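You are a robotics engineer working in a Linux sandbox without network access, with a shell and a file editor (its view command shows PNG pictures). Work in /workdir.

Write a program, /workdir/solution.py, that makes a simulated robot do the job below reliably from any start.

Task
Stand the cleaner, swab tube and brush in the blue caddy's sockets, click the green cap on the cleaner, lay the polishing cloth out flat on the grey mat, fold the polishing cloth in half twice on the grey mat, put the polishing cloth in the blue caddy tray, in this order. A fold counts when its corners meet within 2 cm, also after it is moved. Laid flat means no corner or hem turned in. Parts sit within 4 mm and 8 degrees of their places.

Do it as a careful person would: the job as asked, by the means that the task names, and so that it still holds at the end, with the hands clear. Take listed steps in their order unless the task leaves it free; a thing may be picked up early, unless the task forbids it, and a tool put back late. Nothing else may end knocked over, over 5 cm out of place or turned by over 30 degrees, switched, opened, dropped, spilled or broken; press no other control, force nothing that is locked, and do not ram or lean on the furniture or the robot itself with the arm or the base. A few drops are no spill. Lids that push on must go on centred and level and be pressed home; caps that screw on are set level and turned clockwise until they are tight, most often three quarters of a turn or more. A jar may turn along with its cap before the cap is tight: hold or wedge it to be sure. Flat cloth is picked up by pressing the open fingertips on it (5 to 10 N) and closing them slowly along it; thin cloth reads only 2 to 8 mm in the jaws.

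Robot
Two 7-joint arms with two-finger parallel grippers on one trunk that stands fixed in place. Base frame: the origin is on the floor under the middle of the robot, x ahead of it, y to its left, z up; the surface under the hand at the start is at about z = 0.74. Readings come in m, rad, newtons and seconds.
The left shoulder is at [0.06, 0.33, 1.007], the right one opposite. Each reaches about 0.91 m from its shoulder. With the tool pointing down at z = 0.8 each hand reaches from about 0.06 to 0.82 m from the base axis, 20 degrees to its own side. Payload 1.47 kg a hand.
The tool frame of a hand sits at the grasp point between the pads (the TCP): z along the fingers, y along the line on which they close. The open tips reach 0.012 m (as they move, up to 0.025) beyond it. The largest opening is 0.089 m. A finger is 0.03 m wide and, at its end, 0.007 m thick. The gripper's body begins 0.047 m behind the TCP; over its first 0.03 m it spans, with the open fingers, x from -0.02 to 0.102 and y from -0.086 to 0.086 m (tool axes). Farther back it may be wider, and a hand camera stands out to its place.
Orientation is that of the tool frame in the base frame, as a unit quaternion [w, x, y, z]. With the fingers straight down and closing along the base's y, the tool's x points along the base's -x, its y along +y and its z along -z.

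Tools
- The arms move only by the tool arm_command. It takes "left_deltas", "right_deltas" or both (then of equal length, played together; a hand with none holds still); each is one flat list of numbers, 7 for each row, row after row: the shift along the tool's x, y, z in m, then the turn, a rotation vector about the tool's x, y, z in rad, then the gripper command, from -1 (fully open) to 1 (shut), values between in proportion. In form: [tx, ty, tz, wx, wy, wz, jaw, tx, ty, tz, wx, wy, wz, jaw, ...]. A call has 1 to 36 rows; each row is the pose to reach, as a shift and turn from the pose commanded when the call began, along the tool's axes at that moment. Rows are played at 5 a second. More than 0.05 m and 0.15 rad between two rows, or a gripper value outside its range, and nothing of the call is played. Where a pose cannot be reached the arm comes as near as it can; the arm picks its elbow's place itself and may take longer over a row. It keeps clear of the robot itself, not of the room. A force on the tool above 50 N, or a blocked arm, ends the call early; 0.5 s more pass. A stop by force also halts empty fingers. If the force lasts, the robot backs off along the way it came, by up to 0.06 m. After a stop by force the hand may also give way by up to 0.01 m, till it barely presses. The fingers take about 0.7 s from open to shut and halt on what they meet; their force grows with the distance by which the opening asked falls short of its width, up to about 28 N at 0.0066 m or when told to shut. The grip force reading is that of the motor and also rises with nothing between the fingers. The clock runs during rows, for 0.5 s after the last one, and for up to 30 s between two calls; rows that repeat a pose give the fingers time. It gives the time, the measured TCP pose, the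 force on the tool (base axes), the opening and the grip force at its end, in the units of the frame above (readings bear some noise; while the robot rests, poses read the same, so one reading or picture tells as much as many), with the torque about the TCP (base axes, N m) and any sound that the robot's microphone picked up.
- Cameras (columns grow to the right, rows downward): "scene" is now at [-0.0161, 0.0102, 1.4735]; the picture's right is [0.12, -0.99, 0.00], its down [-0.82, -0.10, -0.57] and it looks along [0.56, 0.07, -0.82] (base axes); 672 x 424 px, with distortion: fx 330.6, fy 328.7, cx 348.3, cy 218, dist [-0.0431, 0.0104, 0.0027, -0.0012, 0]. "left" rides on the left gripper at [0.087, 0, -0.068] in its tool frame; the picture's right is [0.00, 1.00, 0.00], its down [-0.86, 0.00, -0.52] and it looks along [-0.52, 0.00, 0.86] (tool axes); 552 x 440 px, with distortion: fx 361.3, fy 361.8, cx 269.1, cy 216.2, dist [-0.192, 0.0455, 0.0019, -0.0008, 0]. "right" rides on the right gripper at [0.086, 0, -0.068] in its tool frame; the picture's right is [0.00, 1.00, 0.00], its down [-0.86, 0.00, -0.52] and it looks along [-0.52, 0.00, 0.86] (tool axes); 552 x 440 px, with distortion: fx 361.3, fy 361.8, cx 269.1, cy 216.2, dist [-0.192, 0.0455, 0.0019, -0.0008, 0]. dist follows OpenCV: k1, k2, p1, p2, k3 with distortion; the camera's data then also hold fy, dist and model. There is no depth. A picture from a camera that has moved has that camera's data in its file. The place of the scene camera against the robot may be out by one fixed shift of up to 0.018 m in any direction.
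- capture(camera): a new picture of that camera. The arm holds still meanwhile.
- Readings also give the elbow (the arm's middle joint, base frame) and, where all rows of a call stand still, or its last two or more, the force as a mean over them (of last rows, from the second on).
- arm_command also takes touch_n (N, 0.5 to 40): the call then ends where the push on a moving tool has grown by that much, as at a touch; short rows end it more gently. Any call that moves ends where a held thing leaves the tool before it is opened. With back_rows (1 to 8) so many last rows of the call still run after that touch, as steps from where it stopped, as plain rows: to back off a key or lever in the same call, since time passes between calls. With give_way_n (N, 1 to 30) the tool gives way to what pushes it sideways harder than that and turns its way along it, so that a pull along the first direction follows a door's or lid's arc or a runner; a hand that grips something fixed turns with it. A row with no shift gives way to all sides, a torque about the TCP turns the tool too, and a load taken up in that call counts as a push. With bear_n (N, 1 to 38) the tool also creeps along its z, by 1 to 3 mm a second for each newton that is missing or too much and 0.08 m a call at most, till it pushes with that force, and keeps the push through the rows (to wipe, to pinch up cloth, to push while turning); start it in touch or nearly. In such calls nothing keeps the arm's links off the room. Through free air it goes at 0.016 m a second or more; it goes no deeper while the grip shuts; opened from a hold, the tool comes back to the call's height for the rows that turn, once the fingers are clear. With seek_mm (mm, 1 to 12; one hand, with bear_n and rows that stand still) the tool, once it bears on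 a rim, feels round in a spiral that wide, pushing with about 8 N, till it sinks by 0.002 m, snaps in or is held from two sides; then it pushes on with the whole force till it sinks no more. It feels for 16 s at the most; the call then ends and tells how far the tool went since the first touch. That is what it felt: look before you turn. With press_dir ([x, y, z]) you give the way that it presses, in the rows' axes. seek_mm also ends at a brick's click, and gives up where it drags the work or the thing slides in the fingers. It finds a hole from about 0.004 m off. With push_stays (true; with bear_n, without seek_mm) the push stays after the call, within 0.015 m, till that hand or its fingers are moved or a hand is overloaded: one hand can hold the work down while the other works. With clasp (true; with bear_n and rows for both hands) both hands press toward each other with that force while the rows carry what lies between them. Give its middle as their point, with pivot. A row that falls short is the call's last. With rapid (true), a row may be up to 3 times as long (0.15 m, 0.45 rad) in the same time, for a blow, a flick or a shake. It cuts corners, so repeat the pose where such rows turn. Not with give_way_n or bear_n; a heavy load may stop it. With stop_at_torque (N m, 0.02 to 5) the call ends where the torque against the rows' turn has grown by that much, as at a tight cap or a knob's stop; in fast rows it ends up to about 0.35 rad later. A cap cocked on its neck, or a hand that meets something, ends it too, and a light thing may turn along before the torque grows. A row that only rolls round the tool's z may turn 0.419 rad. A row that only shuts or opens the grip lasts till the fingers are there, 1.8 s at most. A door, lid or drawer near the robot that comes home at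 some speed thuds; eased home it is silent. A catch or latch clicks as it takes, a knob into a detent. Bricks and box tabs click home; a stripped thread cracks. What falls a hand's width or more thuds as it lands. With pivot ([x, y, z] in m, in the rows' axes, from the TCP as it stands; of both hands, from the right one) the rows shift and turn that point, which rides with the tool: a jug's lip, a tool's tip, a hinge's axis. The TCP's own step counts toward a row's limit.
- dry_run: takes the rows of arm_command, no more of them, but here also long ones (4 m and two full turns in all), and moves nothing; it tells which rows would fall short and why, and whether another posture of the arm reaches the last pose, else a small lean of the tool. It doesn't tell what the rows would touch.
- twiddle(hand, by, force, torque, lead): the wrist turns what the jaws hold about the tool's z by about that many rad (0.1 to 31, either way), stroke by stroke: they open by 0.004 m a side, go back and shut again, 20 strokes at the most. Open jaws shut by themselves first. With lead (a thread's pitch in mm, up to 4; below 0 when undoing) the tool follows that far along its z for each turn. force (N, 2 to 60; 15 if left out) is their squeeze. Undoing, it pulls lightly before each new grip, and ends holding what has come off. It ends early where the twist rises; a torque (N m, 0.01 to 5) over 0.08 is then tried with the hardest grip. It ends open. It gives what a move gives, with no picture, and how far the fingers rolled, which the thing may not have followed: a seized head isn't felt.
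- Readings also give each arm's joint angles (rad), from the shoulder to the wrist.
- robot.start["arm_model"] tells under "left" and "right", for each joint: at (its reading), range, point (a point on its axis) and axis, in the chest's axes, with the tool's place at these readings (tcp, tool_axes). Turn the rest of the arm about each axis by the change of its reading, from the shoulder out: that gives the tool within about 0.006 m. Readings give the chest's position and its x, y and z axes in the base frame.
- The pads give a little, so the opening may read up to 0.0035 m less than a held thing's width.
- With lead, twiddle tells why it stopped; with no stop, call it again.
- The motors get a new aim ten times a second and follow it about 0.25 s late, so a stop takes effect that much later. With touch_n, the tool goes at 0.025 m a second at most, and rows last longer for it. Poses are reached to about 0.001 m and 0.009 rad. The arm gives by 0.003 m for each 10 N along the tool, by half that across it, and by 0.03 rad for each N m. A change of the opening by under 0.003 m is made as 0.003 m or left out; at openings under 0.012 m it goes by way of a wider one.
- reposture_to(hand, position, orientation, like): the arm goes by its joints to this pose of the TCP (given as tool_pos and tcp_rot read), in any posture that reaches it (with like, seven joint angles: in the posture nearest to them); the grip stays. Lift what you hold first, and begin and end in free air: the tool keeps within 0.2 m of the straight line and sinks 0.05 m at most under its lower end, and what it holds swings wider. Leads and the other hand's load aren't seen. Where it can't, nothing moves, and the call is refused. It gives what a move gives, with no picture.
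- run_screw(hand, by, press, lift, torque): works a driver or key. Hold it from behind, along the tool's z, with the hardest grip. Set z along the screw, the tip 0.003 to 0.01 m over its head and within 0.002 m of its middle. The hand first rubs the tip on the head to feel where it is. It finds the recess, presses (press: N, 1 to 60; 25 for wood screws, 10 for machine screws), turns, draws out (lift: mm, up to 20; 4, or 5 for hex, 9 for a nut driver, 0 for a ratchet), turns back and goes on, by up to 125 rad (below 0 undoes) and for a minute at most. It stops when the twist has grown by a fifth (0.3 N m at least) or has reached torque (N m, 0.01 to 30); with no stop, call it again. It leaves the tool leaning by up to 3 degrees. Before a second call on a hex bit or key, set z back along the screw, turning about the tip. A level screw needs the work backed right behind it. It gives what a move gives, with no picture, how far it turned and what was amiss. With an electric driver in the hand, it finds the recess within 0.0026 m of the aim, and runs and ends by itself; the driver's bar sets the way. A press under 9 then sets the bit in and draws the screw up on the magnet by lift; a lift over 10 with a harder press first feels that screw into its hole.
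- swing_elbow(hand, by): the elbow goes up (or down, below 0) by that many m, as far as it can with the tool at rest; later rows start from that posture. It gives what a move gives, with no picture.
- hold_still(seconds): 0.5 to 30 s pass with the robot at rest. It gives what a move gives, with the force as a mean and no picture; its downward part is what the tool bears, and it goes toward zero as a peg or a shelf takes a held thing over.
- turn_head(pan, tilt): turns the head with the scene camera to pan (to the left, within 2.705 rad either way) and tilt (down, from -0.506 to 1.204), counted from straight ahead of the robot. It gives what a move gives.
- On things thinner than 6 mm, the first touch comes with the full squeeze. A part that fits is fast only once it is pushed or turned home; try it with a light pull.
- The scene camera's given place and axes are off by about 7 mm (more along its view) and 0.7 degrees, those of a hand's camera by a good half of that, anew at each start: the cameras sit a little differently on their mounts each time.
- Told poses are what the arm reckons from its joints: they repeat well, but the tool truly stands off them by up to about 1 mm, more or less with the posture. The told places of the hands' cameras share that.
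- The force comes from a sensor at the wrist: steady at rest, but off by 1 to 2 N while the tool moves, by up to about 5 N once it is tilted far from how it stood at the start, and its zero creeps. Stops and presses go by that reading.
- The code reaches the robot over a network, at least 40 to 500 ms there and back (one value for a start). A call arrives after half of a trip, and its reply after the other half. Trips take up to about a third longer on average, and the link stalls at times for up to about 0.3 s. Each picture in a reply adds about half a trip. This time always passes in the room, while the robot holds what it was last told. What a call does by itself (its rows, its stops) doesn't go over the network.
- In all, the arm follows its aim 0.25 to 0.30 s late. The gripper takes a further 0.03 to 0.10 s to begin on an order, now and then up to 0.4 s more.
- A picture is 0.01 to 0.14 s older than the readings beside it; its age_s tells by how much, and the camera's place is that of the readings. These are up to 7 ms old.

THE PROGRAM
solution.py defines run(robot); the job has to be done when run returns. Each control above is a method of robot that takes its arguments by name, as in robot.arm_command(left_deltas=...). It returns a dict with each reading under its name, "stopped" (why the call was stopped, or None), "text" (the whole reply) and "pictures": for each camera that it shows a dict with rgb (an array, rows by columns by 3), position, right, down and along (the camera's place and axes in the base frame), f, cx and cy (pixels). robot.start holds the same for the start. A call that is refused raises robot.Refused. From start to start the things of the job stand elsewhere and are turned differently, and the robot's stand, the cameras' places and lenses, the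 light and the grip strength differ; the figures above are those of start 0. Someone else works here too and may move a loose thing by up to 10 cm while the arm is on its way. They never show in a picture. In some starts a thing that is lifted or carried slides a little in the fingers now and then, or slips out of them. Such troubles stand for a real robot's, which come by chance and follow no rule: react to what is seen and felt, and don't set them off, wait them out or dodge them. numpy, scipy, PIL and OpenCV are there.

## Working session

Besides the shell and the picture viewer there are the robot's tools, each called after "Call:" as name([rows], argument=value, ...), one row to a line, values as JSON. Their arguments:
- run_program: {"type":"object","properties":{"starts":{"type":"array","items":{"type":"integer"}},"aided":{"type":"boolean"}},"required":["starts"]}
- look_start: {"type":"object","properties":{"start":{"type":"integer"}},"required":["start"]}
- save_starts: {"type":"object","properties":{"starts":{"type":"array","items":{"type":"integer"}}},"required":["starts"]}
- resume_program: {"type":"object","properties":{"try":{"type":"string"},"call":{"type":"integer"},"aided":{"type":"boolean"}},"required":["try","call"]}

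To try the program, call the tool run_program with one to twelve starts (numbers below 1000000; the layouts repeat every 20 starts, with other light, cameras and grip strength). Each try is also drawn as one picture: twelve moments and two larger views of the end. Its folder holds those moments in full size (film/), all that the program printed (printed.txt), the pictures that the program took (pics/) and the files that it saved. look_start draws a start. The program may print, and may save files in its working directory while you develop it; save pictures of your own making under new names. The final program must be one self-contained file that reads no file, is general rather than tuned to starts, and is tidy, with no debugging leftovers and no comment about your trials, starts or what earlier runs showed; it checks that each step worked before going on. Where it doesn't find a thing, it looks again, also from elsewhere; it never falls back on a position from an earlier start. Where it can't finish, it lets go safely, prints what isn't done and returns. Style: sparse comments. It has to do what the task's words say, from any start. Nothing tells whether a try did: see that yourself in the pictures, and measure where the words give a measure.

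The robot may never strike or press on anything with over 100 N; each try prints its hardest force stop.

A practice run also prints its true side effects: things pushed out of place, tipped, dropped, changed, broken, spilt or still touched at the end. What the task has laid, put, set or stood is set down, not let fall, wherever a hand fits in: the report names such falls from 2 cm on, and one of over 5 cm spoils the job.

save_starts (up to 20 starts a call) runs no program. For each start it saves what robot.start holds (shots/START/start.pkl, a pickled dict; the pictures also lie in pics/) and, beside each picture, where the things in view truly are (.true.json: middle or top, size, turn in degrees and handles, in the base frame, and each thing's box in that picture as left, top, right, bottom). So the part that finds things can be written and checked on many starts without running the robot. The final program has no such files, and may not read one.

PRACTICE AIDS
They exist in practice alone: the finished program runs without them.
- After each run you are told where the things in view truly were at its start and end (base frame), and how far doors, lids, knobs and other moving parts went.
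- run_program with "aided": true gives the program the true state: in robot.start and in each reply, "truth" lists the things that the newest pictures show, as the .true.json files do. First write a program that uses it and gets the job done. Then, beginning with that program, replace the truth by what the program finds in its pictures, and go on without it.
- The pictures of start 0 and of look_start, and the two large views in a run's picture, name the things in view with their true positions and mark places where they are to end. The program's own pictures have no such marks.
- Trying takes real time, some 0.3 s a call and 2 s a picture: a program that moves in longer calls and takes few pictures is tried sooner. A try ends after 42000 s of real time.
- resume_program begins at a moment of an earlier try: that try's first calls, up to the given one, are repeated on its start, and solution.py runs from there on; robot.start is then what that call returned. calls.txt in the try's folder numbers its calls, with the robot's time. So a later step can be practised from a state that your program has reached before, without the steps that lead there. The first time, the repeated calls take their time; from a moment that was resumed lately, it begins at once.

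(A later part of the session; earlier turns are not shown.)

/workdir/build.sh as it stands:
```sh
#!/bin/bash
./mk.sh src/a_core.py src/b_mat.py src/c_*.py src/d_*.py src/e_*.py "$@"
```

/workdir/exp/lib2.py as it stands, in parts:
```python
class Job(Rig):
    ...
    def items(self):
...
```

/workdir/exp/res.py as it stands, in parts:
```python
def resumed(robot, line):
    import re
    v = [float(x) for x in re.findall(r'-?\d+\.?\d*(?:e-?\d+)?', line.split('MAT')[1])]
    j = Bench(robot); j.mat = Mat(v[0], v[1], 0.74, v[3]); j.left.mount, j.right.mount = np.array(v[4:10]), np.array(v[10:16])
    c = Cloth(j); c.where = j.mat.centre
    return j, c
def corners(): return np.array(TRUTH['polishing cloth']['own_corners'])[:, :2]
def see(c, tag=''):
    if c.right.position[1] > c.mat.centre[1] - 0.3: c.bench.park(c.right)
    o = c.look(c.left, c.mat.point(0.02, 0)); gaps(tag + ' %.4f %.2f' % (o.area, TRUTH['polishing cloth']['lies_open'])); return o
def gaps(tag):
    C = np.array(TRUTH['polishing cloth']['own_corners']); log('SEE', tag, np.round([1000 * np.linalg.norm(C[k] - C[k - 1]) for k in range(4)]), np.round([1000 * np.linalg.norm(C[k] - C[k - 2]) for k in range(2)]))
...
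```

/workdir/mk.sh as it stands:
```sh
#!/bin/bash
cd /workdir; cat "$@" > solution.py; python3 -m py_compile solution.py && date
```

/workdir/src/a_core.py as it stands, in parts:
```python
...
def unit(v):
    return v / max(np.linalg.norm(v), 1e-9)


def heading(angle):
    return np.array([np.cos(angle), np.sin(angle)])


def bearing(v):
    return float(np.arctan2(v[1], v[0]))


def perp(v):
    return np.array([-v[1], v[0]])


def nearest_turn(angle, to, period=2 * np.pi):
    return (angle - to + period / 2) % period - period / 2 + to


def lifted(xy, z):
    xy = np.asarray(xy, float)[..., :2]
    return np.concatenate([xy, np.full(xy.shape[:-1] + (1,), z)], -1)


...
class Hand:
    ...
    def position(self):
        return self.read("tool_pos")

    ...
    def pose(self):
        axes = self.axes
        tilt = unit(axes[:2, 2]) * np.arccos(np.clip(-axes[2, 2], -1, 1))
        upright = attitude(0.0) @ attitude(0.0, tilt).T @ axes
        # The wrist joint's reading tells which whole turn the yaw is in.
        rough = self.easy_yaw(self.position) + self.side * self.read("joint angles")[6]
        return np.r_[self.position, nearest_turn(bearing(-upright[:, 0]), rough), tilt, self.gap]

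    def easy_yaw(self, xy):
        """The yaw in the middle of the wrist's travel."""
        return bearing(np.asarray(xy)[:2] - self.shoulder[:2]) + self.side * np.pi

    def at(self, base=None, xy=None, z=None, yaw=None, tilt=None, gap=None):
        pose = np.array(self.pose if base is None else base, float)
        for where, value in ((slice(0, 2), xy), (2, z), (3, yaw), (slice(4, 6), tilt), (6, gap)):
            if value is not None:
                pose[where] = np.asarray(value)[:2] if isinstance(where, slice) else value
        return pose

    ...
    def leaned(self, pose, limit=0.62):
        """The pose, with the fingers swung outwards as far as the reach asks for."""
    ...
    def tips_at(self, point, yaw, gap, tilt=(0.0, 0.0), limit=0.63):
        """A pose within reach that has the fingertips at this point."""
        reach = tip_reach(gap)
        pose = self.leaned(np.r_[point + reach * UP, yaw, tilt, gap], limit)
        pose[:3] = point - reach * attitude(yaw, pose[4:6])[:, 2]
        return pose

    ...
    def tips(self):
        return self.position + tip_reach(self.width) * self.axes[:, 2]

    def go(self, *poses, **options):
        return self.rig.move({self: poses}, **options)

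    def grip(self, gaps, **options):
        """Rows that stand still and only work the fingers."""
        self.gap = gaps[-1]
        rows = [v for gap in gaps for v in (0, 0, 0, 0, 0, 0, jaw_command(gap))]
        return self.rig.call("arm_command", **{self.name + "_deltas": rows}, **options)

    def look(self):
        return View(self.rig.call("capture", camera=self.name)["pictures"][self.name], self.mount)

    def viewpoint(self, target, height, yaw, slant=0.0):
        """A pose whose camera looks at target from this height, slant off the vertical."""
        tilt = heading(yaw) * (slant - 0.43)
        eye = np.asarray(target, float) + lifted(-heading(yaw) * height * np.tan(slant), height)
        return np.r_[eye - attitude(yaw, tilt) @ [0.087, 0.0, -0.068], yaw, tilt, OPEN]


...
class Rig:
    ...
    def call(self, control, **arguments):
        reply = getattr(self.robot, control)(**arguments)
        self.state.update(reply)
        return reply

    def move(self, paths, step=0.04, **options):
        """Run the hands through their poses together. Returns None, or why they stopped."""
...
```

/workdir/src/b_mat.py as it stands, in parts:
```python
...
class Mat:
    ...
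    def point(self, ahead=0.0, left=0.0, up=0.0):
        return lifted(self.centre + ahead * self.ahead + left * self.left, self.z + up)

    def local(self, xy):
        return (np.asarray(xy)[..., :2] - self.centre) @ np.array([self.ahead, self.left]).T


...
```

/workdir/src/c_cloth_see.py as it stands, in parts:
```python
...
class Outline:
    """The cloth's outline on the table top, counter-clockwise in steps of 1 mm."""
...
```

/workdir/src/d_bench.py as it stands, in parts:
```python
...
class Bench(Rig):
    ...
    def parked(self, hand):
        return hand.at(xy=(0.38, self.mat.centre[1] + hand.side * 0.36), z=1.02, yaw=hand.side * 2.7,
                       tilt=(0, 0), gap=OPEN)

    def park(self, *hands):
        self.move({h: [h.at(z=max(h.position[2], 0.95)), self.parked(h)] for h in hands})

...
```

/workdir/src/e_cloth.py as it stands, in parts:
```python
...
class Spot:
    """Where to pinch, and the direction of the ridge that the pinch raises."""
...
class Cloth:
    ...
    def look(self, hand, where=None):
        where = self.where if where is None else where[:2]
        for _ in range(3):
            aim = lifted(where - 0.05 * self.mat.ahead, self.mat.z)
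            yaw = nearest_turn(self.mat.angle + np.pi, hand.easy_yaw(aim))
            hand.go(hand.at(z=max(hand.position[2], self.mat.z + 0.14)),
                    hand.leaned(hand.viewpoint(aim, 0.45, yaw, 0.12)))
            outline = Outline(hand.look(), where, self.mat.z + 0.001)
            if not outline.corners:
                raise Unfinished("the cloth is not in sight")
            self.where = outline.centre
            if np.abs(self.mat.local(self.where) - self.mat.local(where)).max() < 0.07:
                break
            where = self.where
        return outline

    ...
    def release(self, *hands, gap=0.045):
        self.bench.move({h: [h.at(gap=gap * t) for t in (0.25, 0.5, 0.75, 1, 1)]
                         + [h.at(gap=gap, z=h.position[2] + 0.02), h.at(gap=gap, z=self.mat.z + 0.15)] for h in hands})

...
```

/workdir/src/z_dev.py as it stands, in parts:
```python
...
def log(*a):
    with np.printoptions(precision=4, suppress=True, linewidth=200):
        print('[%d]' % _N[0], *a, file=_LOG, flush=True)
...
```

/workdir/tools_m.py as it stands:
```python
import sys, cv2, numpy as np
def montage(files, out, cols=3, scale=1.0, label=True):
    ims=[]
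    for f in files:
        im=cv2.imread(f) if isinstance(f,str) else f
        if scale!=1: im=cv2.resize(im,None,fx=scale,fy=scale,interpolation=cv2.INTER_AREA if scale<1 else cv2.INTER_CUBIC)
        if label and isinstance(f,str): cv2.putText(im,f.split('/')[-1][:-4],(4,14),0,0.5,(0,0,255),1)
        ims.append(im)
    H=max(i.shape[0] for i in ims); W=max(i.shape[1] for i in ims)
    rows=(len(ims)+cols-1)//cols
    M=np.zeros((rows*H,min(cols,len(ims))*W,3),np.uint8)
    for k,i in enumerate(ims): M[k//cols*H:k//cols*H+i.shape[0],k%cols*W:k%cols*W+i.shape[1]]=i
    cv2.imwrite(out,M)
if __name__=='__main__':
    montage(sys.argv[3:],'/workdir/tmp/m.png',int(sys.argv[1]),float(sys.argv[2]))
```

```bash
cd /workdir && cat exp/res.py exp/e9.py exp/e6.py; cat tc.py tv.py
```

```text
def resumed(robot, line):
    import re
    v = [float(x) for x in re.findall(r'-?\d+\.?\d*(?:e-?\d+)?', line.split('MAT')[1])]
    j = Bench(robot); j.mat = Mat(v[0], v[1], 0.74, v[3]); j.left.mount, j.right.mount = np.array(v[4:10]), np.array(v[10:16])
    c = Cloth(j); c.where = j.mat.centre
    return j, c
def corners(): return np.array(TRUTH['polishing cloth']['own_corners'])[:, :2]
def see(c, tag=''):
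    if c.right.position[1] > c.mat.centre[1] - 0.3: c.bench.park(c.right)
    o = c.look(c.left, c.mat.point(0.02, 0)); gaps(tag + ' %.4f %.2f' % (o.area, TRUTH['polishing cloth']['lies_open'])); return o
def gaps(tag):
    C = np.array(TRUTH['polishing cloth']['own_corners']); log('SEE', tag, np.round([1000 * np.linalg.norm(C[k] - C[k - 1]) for k in range(4)]), np.round([1000 * np.linalg.norm(C[k] - C[k - 2]) for k in range(2)]))
def strokes(c, lines, force=3, step=0.012):
    """lines: hand -> (a, b, force); fingers shut, broad side leading"""
    P = {}
    for h, (a, b, f) in lines.items():
        d = b - a if np.linalg.norm(b - a) > 0 else np.array([1.0, 0])
        yaw = nearest_turn(bearing(perp(d)), h.easy_yaw(a), np.pi)
        P[h] = h.tips_at(lifted(a, c.mat.z), yaw, 0.0, limit=0.64)
    c.bench.move({h: [h.at(p, z=p[2] + 0.08), h.at(p, z=p[2] + 0.01)] for h, p in P.items()})
    for h, p in P.items(): h.go(h.at(p, z=p[2] - 0.004), step=0.004, touch_n=2)
    Z = {h: h.position[2] - 0.0004 * (lines[h][2] - h.read('force')[2]) for h in P}
    c.bench.move({h: [h.at(p, z=Z[h]), h.at(p, z=Z[h]), h.at(p, xy=lines[h][1], z=Z[h])] for h, p in P.items()}, step=step)
    c.bench.move({h: [h.at(z=p[2] + 0.02), h.at(z=p[2] + 0.1)] for h, p in P.items()})
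def pinch2(c, spots, force=8, gap=0.036, draw=0.0, n=6):
    P = {}
    for hand, spot in spots.items():
        others = sum((unit(s.xy - spot.xy) for s in spots.values()), np.zeros(2)); easy = hand.easy_yaw(spot.xy)
        yaw = min((nearest_turn(bearing(way * spot.ridge), easy) for way in (1, -1)), key=lambda y: abs(y - easy) - 1.2 * heading(y) @ others + 9 * (abs(y - easy) > 2.5))
        P[hand] = hand.tips_at(lifted(spot.xy, c.mat.z), yaw, gap, limit=0.645), others
    c.bench.move({h: [h.at(p, z=p[2] + 0.08), h.at(p, z=p[2] + 0.006)] for h, (p, _) in P.items()})
    c.bench.move({h: [h.at(xy=p[:2] + draw * t * o, gap=gap * (1 - t)) for t in [0] * 7 + list(np.linspace(0, 1, n + 1)[1:]) + [1, 1]] for h, (p, o) in P.items()}, bear_n=force)
    c.bench.move({h: [h.at(z=h.position[2] + 0.03)] for h in spots}, step=0.015)
    log('PINCH', [h.width for h in spots])
    return all(h.width > 0.0008 for h in spots)
def true_spot(k, inset=0.03):
    C = corners(); d = unit(C.mean(0) - C[k]); return Spot(C[k] + inset * d, d)
def comb(c, relax=0.008, low=0.003, shot=True):
    L, R = c.bench.hands; m = c.mat
    line = L.tips[:2] - R.tips[:2]; turn = nearest_turn(bearing(m.left) - bearing(line), 0.0); yaws = {h: h.pose[3] + turn for h in (L, R)}
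    def poses(ahead, up, span): return {h: h.tips_at(m.point(ahead, h.side * span / 2, up), yaws[h], 0.0) for h in yaws}
    def run(ps, **o): return c.bench.move({h: [p[h] for p in ps] for h in yaws}, **o)
    span = min(np.linalg.norm(line) - 0.015, 0.23); x = m.local((L.tips + R.tips) / 2)[0]
    run([poses(0.6 * x, 0.2, span), poses(-0.1, 0.31, span)])
    run([poses(-0.1, 0.31, 0.4)], step=0.008, touch_n=2.5); span = np.linalg.norm(L.tips - R.tips) - relax; log('SPAN', span)
    run([poses(-0.27, 0.31, span), poses(-0.27, 0.17, span)])
    if shot: c.bench.call('capture', camera='scene')
    run([poses(-0.2, 0.14, span), poses(-0.05, 0.05, span), poses(0.1, 0.012, span), poses(0.126, low, span)], step=0.025)
    c.release(L, R)
def pair(c, far):
    C = corners(); ks = np.argsort(C[:, 0] * (-1 if far else 1))[:2]; ks = sorted(ks, key=lambda k: -C[k, 1])
    return {c.left: true_spot(ks[0]), c.right: true_spot(ks[1])}
def plough(c, lines, up=0.003, step=0.012):
    P = {}
    for h, (a, b) in lines.items():
        P[h] = h.tips_at(lifted(a, c.mat.z + up), nearest_turn(bearing(perp(b - a)), h.easy_yaw(a), np.pi), 0.0, limit=0.645), h.tips_at(lifted(b, c.mat.z + up), nearest_turn(bearing(perp(b - a)), h.easy_yaw(a), np.pi), 0.0, limit=0.645)
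    c.bench.move({h: [h.at(p, z=p[2] + 0.08), h.at(p, z=p[2] + 0.01)] for h, (p, q) in P.items()})
    c.bench.move({h: [p, p, q] for h, (p, q) in P.items()}, step=step)
    c.bench.move({h: [h.at(z=p[2] + 0.02), h.at(z=p[2] + 0.1)] for h, (p, q) in P.items()})
def run(robot):
    j, c = resumed(robot, '''[23] MAT [0.5199 0.1421] 0.738919277667884 0.010295809069379616 [-0.0052  0.0011 -0.0062 -0.0088  0.0057 -0.0113] [ 0.0008 -0.003   0.0028 -0.0022  0.0078 -0.007 ]''')
    L, R = j.hands
    o = see(c, 'start'); C = corners(); d = unit(C[3] - C[1]); x = np.array([1., 0]); y = np.array([0, 1.])
    plough(c, {L: (C[3] - 0.03 * d, C[3] + 0.08 * d)}, 0.004); o = see(c, 'corner'); C = corners()
    plough(c, {L: (C[2] - 0.03 * x - 0.04 * y, C[2] + 0.1 * x - 0.04 * y), R: (C[1] - 0.05 * x + 0.05 * y, C[1] + 0.08 * x + 0.05 * y)}, 0.004); o = see(c, 'lip'); C = corners()
    for a, b in ((2, 0), (3, 1)):
        d = unit(C[a] - C[b])
        strokes(c, {L: (C[a] - 0.035 * d, C[a] - 0.005 * d, 3), R: (C[b] + 0.035 * d, C[b] + 0.005 * d, 3)}); o = see(c, 'diag'); C = corners()

def quick_items(j):
    h, z0 = j.right, j.mat.z
    tray = np.array(TRUTH['blue caddy tray']['top'])[:2]
    for name, dy, grip_z, wid, syaw in (('screen cleaner', 0.066, 0.062, 0.034, -np.pi), ('swab tube', -0.002, 0.060, 0.028, -1.5 * np.pi), ('dust brush', -0.064, 0.060, 0.023, -1.5 * np.pi), ('cleaner cap', 0.066, 0.031, 0.029, -np.pi)):
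        s = tray + [0.128, dy]; lean = 0.0; cap = name == 'cleaner cap'
        while h.stretch(np.r_[s, z0 + (0.16 if cap else 0.12), syaw, -lean * heading(syaw), 0]) > 0.635 and lean < 0.4: lean += 0.05
        p = np.array(TRUTH[name]['centre'])[:2]
        others = [np.array(TRUTH[n]['centre'])[:2] - p for n in ('screen cleaner', 'swab tube', 'dust brush', 'cleaner cap') if n != name and n in TRUTH]
        def clear(yaw): return min([np.hypot(max(abs(o @ heading(yaw)) - 0.015, 0), max(abs(o @ perp(heading(yaw))) - 0.05, 0)) for o in others] + [0.05]) - 0.002 * abs(yaw - syaw)
        yaw = max(h.easy_yaw(p) + np.linspace(-1.9, 1.9, 39), key=clear)
        top = h.at(xy=p, z=z0 + 0.15, yaw=yaw, tilt=-lean * heading(yaw), gap=wid + 0.025)
        h.go(h.at(z=max(h.position[2], z0 + 0.17)), top); h.look()
        p = np.array(TRUTH[name]['centre'])[:2]; top[:2] = p
        h.go(top, h.at(top, z=z0 + grip_z)); h.grip([wid + 0.01, wid + 0.003, wid - 0.004, 0, 0]); hz = h.position[2] - z0
        over = h.at(xy=s, z=z0 + hz + (0.109 if cap else 0.038), yaw=syaw, tilt=-lean * heading(syaw))
        h.go(h.at(z=z0 + hz + 0.125), h.at(over, xy=s - [0.08, 0], z=z0 + hz + 0.125), h.at(over, z=over[2] + 0.015), over)
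        h.go(over)
        h.go(h.at(over, z=z0 + hz + (0.06 if cap else -0.002)), step=0.004, touch_n=4)
        d = h.position[2] - z0 - hz; log('SEAT', name, d)
        if cap: h.grip([0] * 12, bear_n=30); h.go(h.at(z=h.position[2] + 0.002))
        elif d > 0.008:
            r = h.grip([0] * 6, bear_n=10, seek_mm=4); log('SEEK', h.position[2] - z0 - hz, h.position[:2] - tray, repr(r['text'][-300:]))
        h.grip([wid + 0.012] * 3); h.go(h.at(z=z0 + 0.16))
    h.go(h.leaned(h.viewpoint(lifted(tray + [0.05, 0], z0), 0.3, -np.pi, 0.2))); h.look()
    log('ITEMS', [np.array(TRUTH[n]['centre']) - np.r_[TRUTH['blue caddy tray']['top'][:2], 0] for n in ('screen cleaner', 'swab tube', 'dust brush', 'cleaner cap')])
    j.park(h)
    return tray
def gaps(tag):
    C = np.array(TRUTH['polishing cloth']['own_corners']); log('SEE', tag, np.round([1000 * np.linalg.norm(C[k] - C[k - 1]) for k in range(4)]), np.round([1000 * np.linalg.norm(C[k] - C[k - 2]) for k in range(2)]))
BUDGET = 2100
def run(robot):
    global SHAKE, LOW
    j = Bench(robot); k = which(j); SHAKE = k % 2; LOW = (0.004, -0.001)[k // 2 % 2]
    try:
        j.survey(); tray = quick_items(j)
        c = Cloth(j); o = c.spread()
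        c.fold_once(o); o = c.look(c.left); gaps('fold1'); j.park(c.left)
        c.fold_again(o); o = c.look(c.right); gaps('fold2')
        c.stow(o, tray); o = c.look(c.right, tray); gaps('tray')
    except Exception:
        import traceback; log(traceback.format_exc())
import sys,re
from tv import *
def seen(run):
    out=[]
    for l in open(run+'/log.txt'):
        m=re.match(r'\[(\d+)\] SEE',l)
        if m: out+=glob.glob(f'{run}/v{int(m.group(1)):03d}_*.pkl')
    return out
if __name__=='__main__':
    cols=int(sys.argv[1]); half=float(sys.argv[2]); res=float(sys.argv[3]); first=int(sys.argv[4]); ims=[]
    for r in sys.argv[5:]:
        row=[topim(load(f),None,half,res,label=f.split('start')[-1][:-4]) for f in seen(r)[first:first+cols]]
        ims+=row+[np.zeros((2,2,3),np.uint8)]*(cols-len(row))
    montage(ims,'/workdir/tmp/m.png',cols)
import sys,glob,pickle,os
sys.path.insert(0,'/workdir/src')
from a_core import *
from tools_m import montage
def load(f):
    d=pickle.load(open(f,'rb')); run,name=os.path.split(f); n=int(name[1:4]); cam=name[5:-4]
    if 1:
        A=sorted(glob.glob(f'{run}/v*_{cam}.pkl')); B=sorted(glob.glob(f'{run}/pics/*_{cam}.png'))[-len(A):]; g=B[A.index(f)]
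    d['pic']['rgb']=cv2.imread(g)[:,:,::-1].copy(); d['view']=View(d['pic'],d['mount']); return d
def topim(d,c=None,half=0.22,res=0.0015,mark=True,label=''):
    v=d['view']; t=d['truth'].get('polishing cloth')
    if c is None: c=t['centre'] if t else v.on_plane([276,200],0.74)
    n=int(2*half/res); a,b=np.meshgrid(np.arange(n),np.arange(n))
    im=v.sample(v.rgb,np.stack([c[0]+half-b*res,c[1]+half-a*res,np.full(a.shape,0.742)],-1))[:,:,::-1].copy()
    if t and mark:
        for k,Q in enumerate(t['own_corners']):
            P=v.on_plane(v.project(Q),0.742); q=(int(round((c[1]+half-P[1])/res)),int(round((c[0]+half-P[0])/res)))
            cv2.circle(im,q,2,(0,0,255),1); cv2.putText(im,'%d:%d'%(k,round(1000*(Q[2]-0.74))),(q[0]+4,q[1]),0,0.35,(0,0,255),1)
    cv2.putText(im,label,(3,12),0,0.4,(255,0,0),1)
    return im
if __name__=='__main__':
    cols=int(sys.argv[1]); half=float(sys.argv[2]); res=float(sys.argv[3])
    montage([topim(load(f),None,half,res,label=f.split('start')[-1][:-4]) for f in sys.argv[4:]],'/workdir/tmp/m.png',cols)
```

Call:
resume_program(try="009_start2", call=124, aided=true)

```text
start 2: the program ran to its end; ended at 367 s after 29 calls; force stops 0; side effects: none; picture: runs/010_start2/film.png
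truly, at the start (base frame, m): screen cleaner middle [0.334, -0.077, 0.791], turned -174.0 degrees; swab tube middle [0.319, 0.025, 0.779], turned 59.0 degrees; dust brush middle [0.353, -0.272, 0.79], turned -119.0 degrees; cleaner cap middle [0.386, -0.149, 0.754], turned 160.0 degrees; polishing cloth middle [0.481, 0.357, 0.756], its own corners [[0.452, 0.328, 0.741], [0.505, 0.28, 0.752], [0.574, 0.447, 0.741], [0.433, 0.388, 0.741]], 25% lying open; grey mat top [0.52, 0.14, 0.74], turned -90.0 degrees; blue caddy tray top [0.525, -0.165, 0.744], turned -90.0 degrees; cleaning caddy middle [0.553, -0.165, 0.756], turned -90.0 degrees; bench supply middle [0.546, -0.43, 0.81], turned -90.0 degrees; dead battery middle [0.416, 0.538, 0.742], turned -90.0 degrees; red test lead middle [0.38, -0.466, 0.743]
truly, at the end (base frame, m): screen cleaner middle [0.652, -0.098, 0.795], turned -166.0 degrees; swab tube middle [0.653, -0.167, 0.783], turned 24.0 degrees; dust brush middle [0.653, -0.229, 0.794], turned -117.0 degrees; cleaner cap middle [0.652, -0.098, 0.838], turned 146.0 degrees; polishing cloth middle [0.629, 0.159, 0.743], its own corners [[0.522, 0.0, 0.741], [0.742, 0.037, 0.757], [0.684, 0.316, 0.758], [0.478, 0.266, 0.77]], 82% lying open; grey mat top [0.52, 0.14, 0.74], turned -90.0 degrees; blue caddy tray top [0.525, -0.164, 0.744], turned -90.0 degrees; cleaning caddy middle [0.553, -0.164, 0.756], turned -90.0 degrees
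```

```bash
cd /workdir && R=$(ls -d runs/*|tail -1); cut -c1-220 $R/log.txt; python tc.py 5 0.22 0.0012 0 $R
```

```text
[1]   . l t307 r282 [0.481 0.141 1.099 3.154 0.307 0.008 0.089] w 0.0888 F [-0.3 -0.6  0.1]   
[2]   pic left [[0.41, 0.003, 0.741], [0.643, -0.002, 0.765], [0.625, 0.278, 0.744], [0.482, 0.258, 0.765]] 0.76 0.765
[2] SEE start 0.0672 0.76 [266. 234. 281. 146.] [349. 306.]
[3]   . l t310 r291 [ 0.5    0.231  0.778  3.695  0.002 -0.008  0.   ] w 0.0 F [-0.7 -0.6 -0.4]   
[4]   . l t313 r308 [0.44  0.325 0.768 3.695 0.006 0.002 0.   ] w 0.0 F [-0.2 -0.4 -0.2]   
[5]   . l t314 r316 [0.439 0.325 0.868 3.695 0.008 0.002 0.   ] w 0.0 F [-0.5 -0.4  0.1]   
[6]   . l t317 r325 [0.484 0.142 1.1   3.156 0.305 0.01  0.089] w 0.0888 F [-0.3 -0.3 -0.1]   
[7]   pic left [[0.366, 0.062, 0.741], [0.605, 0.036, 0.761], [0.595, 0.322, 0.753], [0.431, 0.337, 0.77]] 0.82 0.77
[7] SEE corner 0.0723 0.82 [284. 241. 286. 166.] [347. 348.]
[8]   . l t321 r338 [ 0.569  0.287  0.779  1.588 -0.01  -0.035  0.   ] w 0.0 F [3.2 9.8 4.1]   
[8]   . r t321 r338 [ 0.556  0.08   0.773 -1.562  0.004  0.007  0.   ] w 0.0 F [ -3.9 -10.3  -3.3]   
[9]   . l t324 r368 [ 0.697  0.282  0.776  1.551  0.022 -0.034  0.   ] w 0.0 F [-1.2 12.6 13.5]   
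[9]   . r t324 r368 [ 0.683  0.078  0.766 -1.585  0.102  0.045  0.   ] w 0.0 F [ -2.2 -13.4   0.1]   
[10]   . l t326 r375 [ 0.698  0.277  0.867  1.551  0.025 -0.04   0.   ] w 0.0 F [-2.8 14.6 12.3]   
[10]   . r t326 r375 [ 0.683  0.073  0.858 -1.591  0.098  0.043  0.   ] w 0.0 F [  1.8 -14.6 -13.2]   
[11]   . r t327 r380 [ 0.674  0.066  0.857 -1.609  0.054  0.013  0.089] w 0.0 F [-0.2 -0.1 -1.8]  stopped in row 3 (right hand): the arm was blocked (hand on the other arm); the commanded  
[12]   . l t331 r388 [0.484 0.137 1.098 3.164 0.313 0.028 0.089] w 0.0888 F [-0.1 -0.2  0.1]   |stops so far: 1
[13]   pic left [[0.512, -0.004, 0.741], [0.732, 0.053, 0.761], [0.69, 0.331, 0.772], [0.474, 0.276, 0.771]] 0.86 0.772
[13] SEE lip 0.0651 0.86 [284. 228. 281. 223.] [381. 341.]
[14]   . l t336 r402 [0.673 0.301 0.774 2.655 0.    0.002 0.   ] w 0.0 F [-0.2 -0.7  0.1]   |stops so far: 1
[14]   . r t336 r402 [ 0.528  0.027  0.774 -3.626 -0.002  0.     0.   ] w 0.0 F [-0.3  0.   0.1]   |stops so far: 1
[15]   . l t338 r413 [0.674 0.3   0.766 2.655 0.002 0.001 0.   ] w 0.0 F [-0.1 -1.   0.7] {'touch_n': 2} stopped in row 4 (left hand): the force on the tool changed by as much as was asked; the c 
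[16]   . r t339 r424 [ 0.529  0.027  0.766 -3.624  0.     0.002  0.   ] w 0.0 F [-0.5  0.   0.9] {'touch_n': 2} stopped in row 4 (right hand): the force on the tool changed by as much as was asked; the  
[17]   . l t341 r439 [ 0.687  0.327  0.766  2.657  0.    -0.     0.   ] w 0.0 F [-1.5 -2.4  3. ]   |stops so far: 1
[17]   . r t341 r439 [ 0.514  0.     0.766 -3.634  0.003  0.003  0.   ] w 0.0 F [0.3 1.8 2.1]   |stops so far: 1
[18]   . l t343 r451 [0.687 0.327 0.863 2.655 0.    0.002 0.   ] w 0.0 F [-0.5 -1.   0.2]   |stops so far: 1
[18]   . r t343 r451 [ 0.514  0.     0.862 -3.634 -0.002 -0.001  0.   ] w 0.0 F [-0.3 -0.1  0. ]   |stops so far: 1
[19]   . r t347 r458 [ 0.379 -0.218  1.021 -2.7    0.001 -0.004  0.089] w 0.0883 F [-0.3 -0.1 -0.2]   |stops so far: 1
[20]   . l t350 r464 [ 0.483  0.143  1.1    3.15   0.307 -0.003  0.089] w 0.0888 F [-0.4 -0.6 -0.3]   |stops so far: 1
[21]   pic left [[0.506, -0.007, 0.741], [0.717, 0.053, 0.755], [0.711, 0.337, 0.777], [0.489, 0.266, 0.77]] 0.8 0.777
[21] SEE diag 0.0614 0.80 [275. 220. 285. 233.] [402. 312.]
[22]   . l t355 r474 [0.515 0.243 0.775 3.964 0.003 0.003 0.   ] w 0.0 F [-0.5 -0.6  0.1]   |stops so far: 1
[22]   . r t355 r474 [ 0.688  0.075  0.777 -2.325  0.135  0.087  0.   ] w 0.0 F [-0.6  0.1  0. ]   |stops so far: 1
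[23]   . l t357 r482 [0.515 0.242 0.766 3.964 0.003 0.003 0.   ] w 0.0 F [-0.5 -0.6  0.8] {'touch_n': 2} stopped in row 4 (left hand): the force on the tool changed by as much as was asked; the c 
[24]   . r t358 r492 [ 0.688  0.075  0.768 -2.325  0.135  0.087  0.   ] w 0.0 F [-0.5  0.   0.5] {'touch_n': 2} stopped in row 5 (right hand): the force on the tool changed by as much as was asked; the  
[25]   . l t360 r506 [0.493 0.262 0.766 3.962 0.006 0.001 0.   ] w 0.0 F [ 1.1 -2.3  2. ]   |stops so far: 1
[25]   . r t360 r506 [ 0.713  0.056  0.767 -2.325  0.132  0.088  0.   ] w 0.0 F [-2.   1.1  2.6]   |stops so far: 1
[26]   . l t362 r517 [0.492 0.263 0.863 3.964 0.002 0.001 0.   ] w 0.0 F [-0.5 -1.1 -0.3]   |stops so far: 1
[26]   . r t362 r517 [ 0.712  0.056  0.863 -2.325  0.137  0.087  0.   ] w 0.0 F [-0.4  0.   0.1]   |stops so far: 1
[27]   . r t364 r520 [ 0.712  0.056  0.862 -2.325  0.136  0.089  0.089] w 0.0 F [-0.3  0.   0. ]   |stops so far: 1
[28]   . l t367 r525 [ 0.481  0.142  1.099  3.146  0.309 -0.001  0.089] w 0.0888 F [ 0.1 -0.8 -0.5]   |stops so far: 1
[29]   pic left [[0.522, 0.0, 0.741], [0.742, 0.037, 0.757], [0.684, 0.316, 0.758], [0.478, 0.266, 0.77]] 0.82 0.77
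[29] SEE diag 0.0604 0.82 [271. 224. 285. 212.] [356. 350.]
```

View /workdir/tmp/m.png

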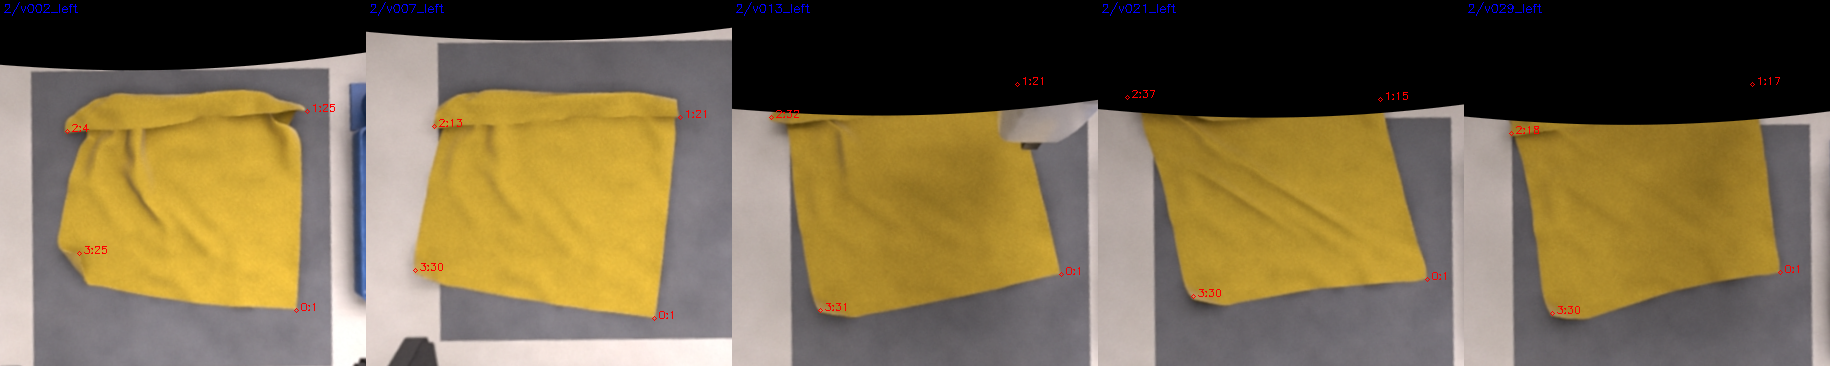

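```bash
cd /workdir && cat exp/e8.py; grep -E "SEE|SPAN|PINCH" runs/009_start2/log.txt; python tc.py 5 0.21 0.0012 0 runs/009_start2
```

```text
def run(robot):
    j, c = resumed(robot, '''[23] MAT [0.5199 0.1421] 0.738919277667884 0.010295809069379616 [-0.0052  0.0011 -0.0062 -0.0088  0.0057 -0.0113] [ 0.0008 -0.003   0.0028 -0.0022  0.0078 -0.007 ]''')
    L, R = j.hands
    o = see(c, 'start')
    for far in (0, 1, 0, 1):
        if pinch2(c, pair(c, far)): comb(c)
        else: c.release(L, R)
        see(c, 'far%d' % far)
[2] SEE start 0.0777 0.89 [262. 280. 268. 242.] [404. 335.]
[5] PINCH [0.0029, 0.0024]
[7] SPAN 0.2158552845523353
[14] SEE far0 0.0672 0.76 [266. 234. 281. 146.] [349. 306.]
[17] PINCH [0.0024, 0.0029]
[19] SPAN 0.26667675019074827
[26] SEE far1 0.0554 0.64 [268. 223. 286. 124.] [318. 325.]
[29] PINCH [0.0016, 0.0024]
[31] SPAN 0.2152634465883748
[38] SEE far0 0.0683 0.79 [262. 196. 295. 199.] [356. 325.]
[41] PINCH [0.0012, 0.0019]
[43] SPAN 0.2348465992605847
[50] SEE far1 0.0511 0.59 [277.  70. 296.  95.] [311. 285.]
```

View /workdir/tmp/m.png

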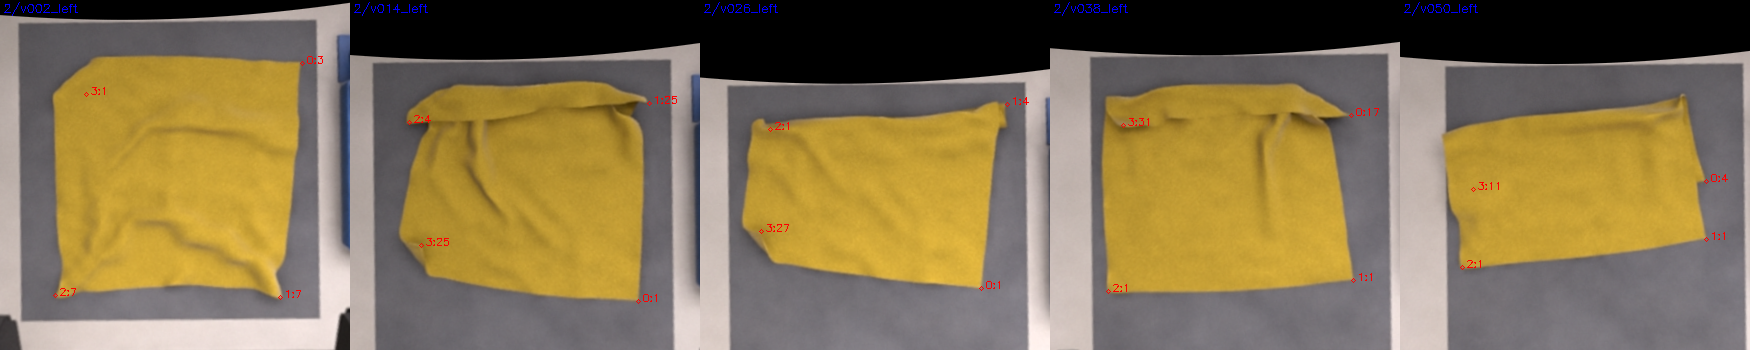

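```bash
cd /workdir && cat >> exp/res.py <<'E'
def iron(c, holder, at, lines, up=0.0008, force=12, step=0.015):
    s = c.left if holder is c.right else c.right; m = c.mat
    away = unit(at - np.mean([a for a, b in lines], 0))
    p = holder.tips_at(lifted(at, m.z), nearest_turn(bearing(-away), holder.easy_yaw(at)), 0.036, limit=0.645)
    holder.go(holder.at(p, z=p[2] + 0.08), holder.at(p, z=p[2] + 0.005))
    holder.grip([0.036] * 7, bear_n=force, push_stays=True)
    for a, b in lines:
        yaw = nearest_turn(bearing(perp(b - a)), s.easy_yaw(a), np.pi)
        p, q = [s.tips_at(lifted(x, m.z + up), yaw, 0.0, limit=0.645) for x in (a, b)]
        s.go(s.at(p, z=p[2] + 0.05), s.at(p, z=p[2] + 0.01))
        s.go(p, p, q, step=step)
        s.go(s.at(z=q[2] + 0.05))
    c.bench.move({h: [h.at(z=m.z + 0.14)] for h in (holder, s)})
E
cat > exp/e10.py <<'E'
def run(robot):
    j, c = resumed(robot, '''[23] MAT [0.5199 0.1421] 0.738919277667884 0.010295809069379616 [-0.0052  0.0011 -0.0062 -0.0088  0.0057 -0.0113] [ 0.0008 -0.003   0.0028 -0.0022  0.0078 -0.007 ]''')
    L, R = j.hands
    o = see(c, 'start'); C = corners(); d = unit(C[3] - C[1]); x = np.array([1., 0]); y = np.array([0, 1.])
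    iron(c, R, C[3] - 0.19 * d, [(C[3] - 0.03 * d, C[3] + 0.11 * d)], 0.0015); o = see(c, 'corner'); C = corners()
    iron(c, R, C[2] - 0.15 * x - 0.14 * y, [(C[2] - 0.03 * x - 0.035 * y, C[2] + 0.11 * x - 0.0 * y)], 0.0015); o = see(c, 'lip'); C = corners()
    j.park(L)
    iron(c, L, C[1] - 0.15 * x + 0.14 * y, [(C[1] - 0.05 * x + 0.045 * y, C[1] + 0.08 * x + 0.01 * y)], 0.0015); o = see(c, 'lip'); C = corners()
E
sed -i 's/aim = lifted(where - 0.05 \* self.mat.ahead, self.mat.z)/aim = lifted(where - 0.01 * self.mat.ahead, self.mat.z)/; s/hand.viewpoint(aim, 0.45, yaw, 0.12)/hand.viewpoint(aim, 0.47, yaw, 0.12)/' src/e_cloth.py
./build.sh src/z_dev.py exp/res.py exp/e10.py
```

```text
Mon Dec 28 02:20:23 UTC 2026
```

Call:
resume_program(try="009_start2", call=124, aided=true)

```text
start 2: the program ran to its end; ended at 389 s after 30 calls; force stops 0; side effects: none; picture: runs/011_start2/film.png
truly, at the start (base frame, m): screen cleaner middle [0.334, -0.077, 0.791], turned -174.0 degrees; swab tube middle [0.319, 0.025, 0.779], turned 59.0 degrees; dust brush middle [0.353, -0.272, 0.79], turned -119.0 degrees; cleaner cap middle [0.386, -0.149, 0.754], turned 160.0 degrees; polishing cloth middle [0.481, 0.357, 0.756], its own corners [[0.452, 0.328, 0.741], [0.505, 0.28, 0.752], [0.574, 0.447, 0.741], [0.433, 0.388, 0.741]], 25% lying open; grey mat top [0.52, 0.14, 0.74], turned -90.0 degrees; blue caddy tray top [0.525, -0.165, 0.744], turned -90.0 degrees; cleaning caddy middle [0.553, -0.165, 0.756], turned -90.0 degrees; bench supply middle [0.546, -0.43, 0.81], turned -90.0 degrees; dead battery middle [0.416, 0.538, 0.742], turned -90.0 degrees; red test lead middle [0.38, -0.466, 0.743]
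truly, at the end (base frame, m): screen cleaner middle [0.652, -0.098, 0.795], turned -166.0 degrees; swab tube middle [0.653, -0.167, 0.783], turned 24.0 degrees; dust brush middle [0.653, -0.229, 0.794], turned -117.0 degrees; cleaner cap middle [0.652, -0.098, 0.838], turned 146.0 degrees; polishing cloth middle [0.534, 0.202, 0.742], its own corners [[0.378, 0.077, 0.741], [0.659, 0.042, 0.746], [0.694, 0.326, 0.751], [0.432, 0.355, 0.766]], 90% lying open; grey mat top [0.52, 0.14, 0.74], turned -90.0 degrees; blue caddy tray top [0.525, -0.164, 0.744], turned -90.0 degrees; cleaning caddy middle [0.553, -0.164, 0.756], turned -90.0 degrees
```

```bash
cd /workdir && R=$(ls -d runs/*|tail -1); cut -c1-150 $R/log.txt | grep -v pic; python tc.py 5 0.22 0.0012 0 $R
```

```text
[1]   . l t307 r10 [0.524 0.141 1.119 3.156 0.313 0.    0.089] w 0.0888 F [-0.4 -0.4  0. ]   
[2] SEE start 0.0669 0.76 [266. 234. 281. 146.] [349. 306.]
[3]   . r t311 r20 [ 0.551  0.047  0.871 -3.939  0.004 -0.002  0.036] w 0.0404 F [-0.1  0.  -0.1]   
[4]   . r t314 r26 [ 0.551  0.048  0.83  -3.941  0.006 -0.002  0.036] w 0.0364 F [-0.2  0.1  0. ] {'bear_n': 12, 'push_stays': True}  
[5]   . l t316 r34 [ 0.497  0.233  0.776  3.697 -0.003  0.003  0.   ] w 0.0 F [-0.4 -0.7 -0.2]   
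[6]   . l t320 r55 [ 0.425  0.351  0.766  3.697 -0.001  0.002  0.   ] w 0.0 F [-0.3 -1.1  1.7]   
[7]   . l t321 r63 [ 0.424  0.352  0.815  3.697 -0.001  0.002  0.   ] w 0.0 F [-0.3 -0.5  0.1]   
[8]   . l t323 r67 [0.425 0.352 0.881 3.697 0.    0.    0.   ] w 0.0 F [-0.4 -0.4  0. ]   
[8]   . r t323 r67 [ 0.552  0.048  0.879 -3.938  0.004 -0.002  0.036] w 0.0364 F [-0.4  0.1  0. ]   
[9]   . r t326 r73 [ 0.38  -0.218  1.021 -2.696 -0.002 -0.     0.089] w 0.0888 F [-0.1  0.1  0.2]   
[10]   . l t329 r78 [0.523 0.142 1.12  3.152 0.311 0.002 0.089] w 0.0888 F [-0.3 -0.4 -0.1]   
[11] SEE corner 0.0729 0.83 [290. 241. 287. 175.] [346. 360.]
[12]   . r t337 r98 [0.436 0.199 0.771 0.715 0.    0.    0.036] w 0.0376 F [-0.4  0.3  0. ]   
[13]   . r t339 r110 [0.437 0.201 0.766 0.713 0.005 0.004 0.036] w 0.0352 F [-1.8 -2.8 12.2] {'bear_n': 12, 'push_stays': True}  
[14]   . l t343 r137 [0.556 0.304 0.777 1.816 0.001 0.007 0.   ] w 0.0 F [-0.4 -0.6  0. ]   
[15]   . l t346 r161 [ 0.693  0.339  0.765  1.817 -0.001 -0.002  0.   ] w 0.0 F [-0.4 -0.9 -0.1]   
[16]   . l t348 r174 [ 0.693  0.339  0.816  1.817  0.    -0.003  0.   ] w 0.0 F [-0.4 -0.8  0.1]   
[17]   . l t350 r184 [ 0.694  0.338  0.88   1.817  0.    -0.003  0.   ] w 0.0 F [-0.3 -0.7 -0.1]   
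[17]   . r t350 r184 [ 0.436  0.199  0.87   0.715 -0.002 -0.001  0.036] w 0.0348 F [-0.5  0.2 -0.3]   
[18]   . r t357 r202 [ 0.379 -0.219  1.019 -2.7    0.007  0.006  0.089] w 0.0888 F [-0.4  0.1  0. ]   
[19]   . l t361 r211 [0.524 0.144 1.12  3.148 0.305 0.001 0.089] w 0.0888 F [-0.3 -0.9 -0.2]   
[20] SEE lip 0.0732 0.84 [289. 228. 285. 261.] [413. 336.]
[21]   . l t365 r221 [ 0.38   0.501  1.019  2.698  0.003 -0.003  0.089] w 0.0888 F [-0.2 -0.6 -0.2]   
[22]   . l t371 r235 [ 0.438  0.198  0.768  5.527 -0.005  0.004  0.036] w 0.0355 F [-0.2 -0.6 -0.1]   
[23]   . l t373 r251 [ 0.439  0.198  0.766  5.527  0.002 -0.001  0.036] w 0.0364 F [-3.4 -1.2 11.9] {'bear_n': 12, 'push_stays': True}  
[24]   . r t376 r271 [ 0.538  0.102  0.775 -1.839 -0.003  0.     0.   ] w 0.0 F [-0.3  0.3  0.2]   
[25]   . r t379 r300 [ 0.666  0.067  0.766 -1.829  0.016  0.005  0.   ] w 0.0 F [-2.8  0.2  3.1]   
[26]   . r t380 r310 [ 0.666  0.066  0.816 -1.829  0.018  0.006  0.   ] w 0.0 F [-0.5  0.1  0.2]   
[27]   . l t382 r316 [0.437 0.198 0.875 5.527 0.001 0.002 0.036] w 0.0355 F [-0.6 -0.7  0.2]   
[27]   . r t382 r316 [ 0.664  0.065  0.869 -1.832  0.023  0.01   0.   ] w 0.0 F [-0.6  0.1  0. ]   
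[28]   . r t383 r319 [ 0.663  0.063  0.886 -1.832  0.025  0.017  0.089] w 0.0 F [-0.6 -0.2 -0.1]   
[29]   . l t389 r329 [0.524 0.143 1.118 3.15  0.311 0.003 0.089] w 0.0868 F [-0.3 -0.7  0.1]   
[30] SEE lip 0.0783 0.90 [284. 283. 286. 264.] [402. 387.]
```

View /workdir/tmp/m.png

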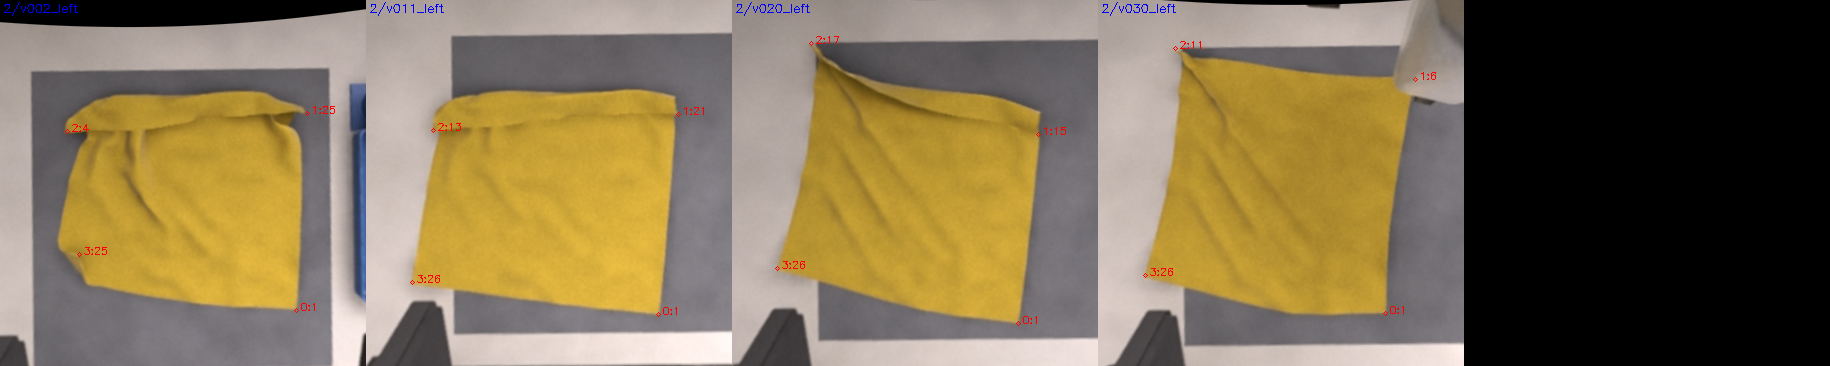

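```bash
cd /workdir
cat >> exp/res.py <<'E'
def see(c, tag='', where=None):
    L, R = c.bench.hands; m = c.mat; where = m.point(0.02, 0) if where is None else lifted(where, m.z)
    h, o = (L, R) if m.local(where)[1] > -0.15 else (R, L)
    v = h.leaned(h.viewpoint(where - lifted(0.01 * m.ahead, 0), 0.45, nearest_turn(m.angle + np.pi, h.easy_yaw(where)), 0.12))
    r = c.bench.move({h: [h.at(z=max(h.position[2], 0.87)), h.at(z=max(h.position[2], 0.9)), v], o: [o.at(z=max(o.position[2], 0.87)), c.bench.parked(o), c.bench.parked(o)]})
    o = Outline(h.look(), where[:2], m.z + 0.001); gaps(tag + ' %.4f %.2f' % (o.area, TRUTH['polishing cloth']['lies_open'])); return o
def pinch3(c, spots, force=8, gap=0.036, n=6, lean=0.0, turn=0.0):
    P = {}
    for hand, spot in spots.items():
        others = sum((unit(s.xy - spot.xy) for s in spots.values()), np.zeros(2)); easy = hand.easy_yaw(spot.xy) - turn / 2
        yaw = min((nearest_turn(bearing(way * spot.ridge), easy) for way in (1, -1)), key=lambda y: abs(y - easy) - 3 * heading(y) @ others + 9 * (abs(y - easy) + abs(turn) / 2 > 2.8))
        P[hand] = hand.tips_at(lifted(spot.xy, c.mat.z), yaw, gap, lean * heading(yaw), limit=0.645)
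    log(c.bench.move({h: [h.at(p, xy=p[:2] + [0, h.side * 0.1], z=p[2] + 0.12), h.at(p, z=p[2] + 0.06), h.at(p, z=p[2] + 0.008)] for h, p in P.items()}))
    c.bench.move({h: [h.at(gap=gap * (1 - t)) for t in [0] * 7 + list(np.linspace(0, 1, n + 1)[1:]) + [1, 1]] for h in P}, bear_n=force)
    c.bench.move({h: [h.at(z=h.position[2] + 0.03)] for h in spots}, step=0.015)
    log('PINCH', [h.width for h in spots])
    return all(h.width > 0.0008 for h in spots)
def hang_comb(c, length, end, lean=0.0, pull=2.0, low=0.004, gap=0.03):
    L, R = c.bench.hands; m = c.mat
    line = L.tips[:2] - R.tips[:2]; turn = nearest_turn(bearing(m.left) - bearing(line), 0.0); y0 = {h: h.pose[3] for h in (L, R)}
    mid = (L.tips + R.tips) / 2; span = np.linalg.norm(line)
    def poses(p, span, t=1.0): return {h: h.tips_at(p + lifted(h.side * span / 2 * heading(bearing(line) + t * turn), 0), y0[h] + t * turn, 0.0, lean * heading(y0[h] + t * turn)) for h in y0}
    def run(ps, **o): return log(c.bench.move({h: [p[h] for p in ps] for h in y0}, **o))
    top = lifted(mid, m.z + length + 0.02)
    run([poses(top, span, 0.0)] + [poses(top, span, t) for t in (0.25, 0.5, 0.75, 1)], step=0.025)
    if pull: run([poses(top, span + 0.06)], step=0.008, touch_n=pull); span = np.linalg.norm(L.tips - R.tips) - 0.004; log('SPAN', span)
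    run([poses(m.point(-0.255, 0, length + 0.02), span), poses(m.point(-0.255, 0, 0.6 * length), span)])
    c.bench.call('capture', camera='scene')
    run([poses(m.point(-0.2, 0, 0.5 * length), span), poses(m.point(-0.1, 0, 0.03), span), poses(m.point(end - 0.03, 0, 0.012), span), poses(m.point(end, 0, low), span)], step=0.025)
    c.release(L, R, gap=gap)
E
cat > exp/e11.py <<'E'
def run(robot):
    j, c = resumed(robot, '''[23] MAT [0.5199 0.1421] 0.738919277667884 0.010295809069379616 [-0.0052  0.0011 -0.0062 -0.0088  0.0057 -0.0113] [ 0.0008 -0.003   0.0028 -0.0022  0.0078 -0.007 ]''')
    L, R = j.hands
    o = see(c, 'start'); C = corners()
    a, b = (C[2] + C[3]) / 2, (C[0] + C[1]) / 2; d = unit(b - a)
    pinch3(c, {L: Spot(a + 0.02 * d, perp(unit(C[2] - C[3]))), R: Spot(b - 0.02 * d, perp(unit(C[1] - C[0])))})
    hang_comb(c, 0.15, 0.04); o = see(c, 'fold1'); C = corners()
    box = o.box(); sides = sorted([(box[k] + box[k - 1]) / 2 for k in range(4)], key=lambda p: p[0]); a, b = sides[-1], sides[0]; d = unit(b - a)
    pinch3(c, {L: Spot(a + 0.02 * d, d), R: Spot(b - 0.02 * d, d)}, lean=0.2, turn=1.57)
    hang_comb(c, 0.15, 0.04, lean=0.2); o = see(c, 'fold2'); C = corners()
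E
./build.sh src/z_dev.py exp/res.py exp/e11.py; tail -3 runs/011_start2/calls.txt | cut -c1-200
```

```text
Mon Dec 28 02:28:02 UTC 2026
152 383.1 s arm_command
153 388.8 s arm_command
154 389.0 s capture
```

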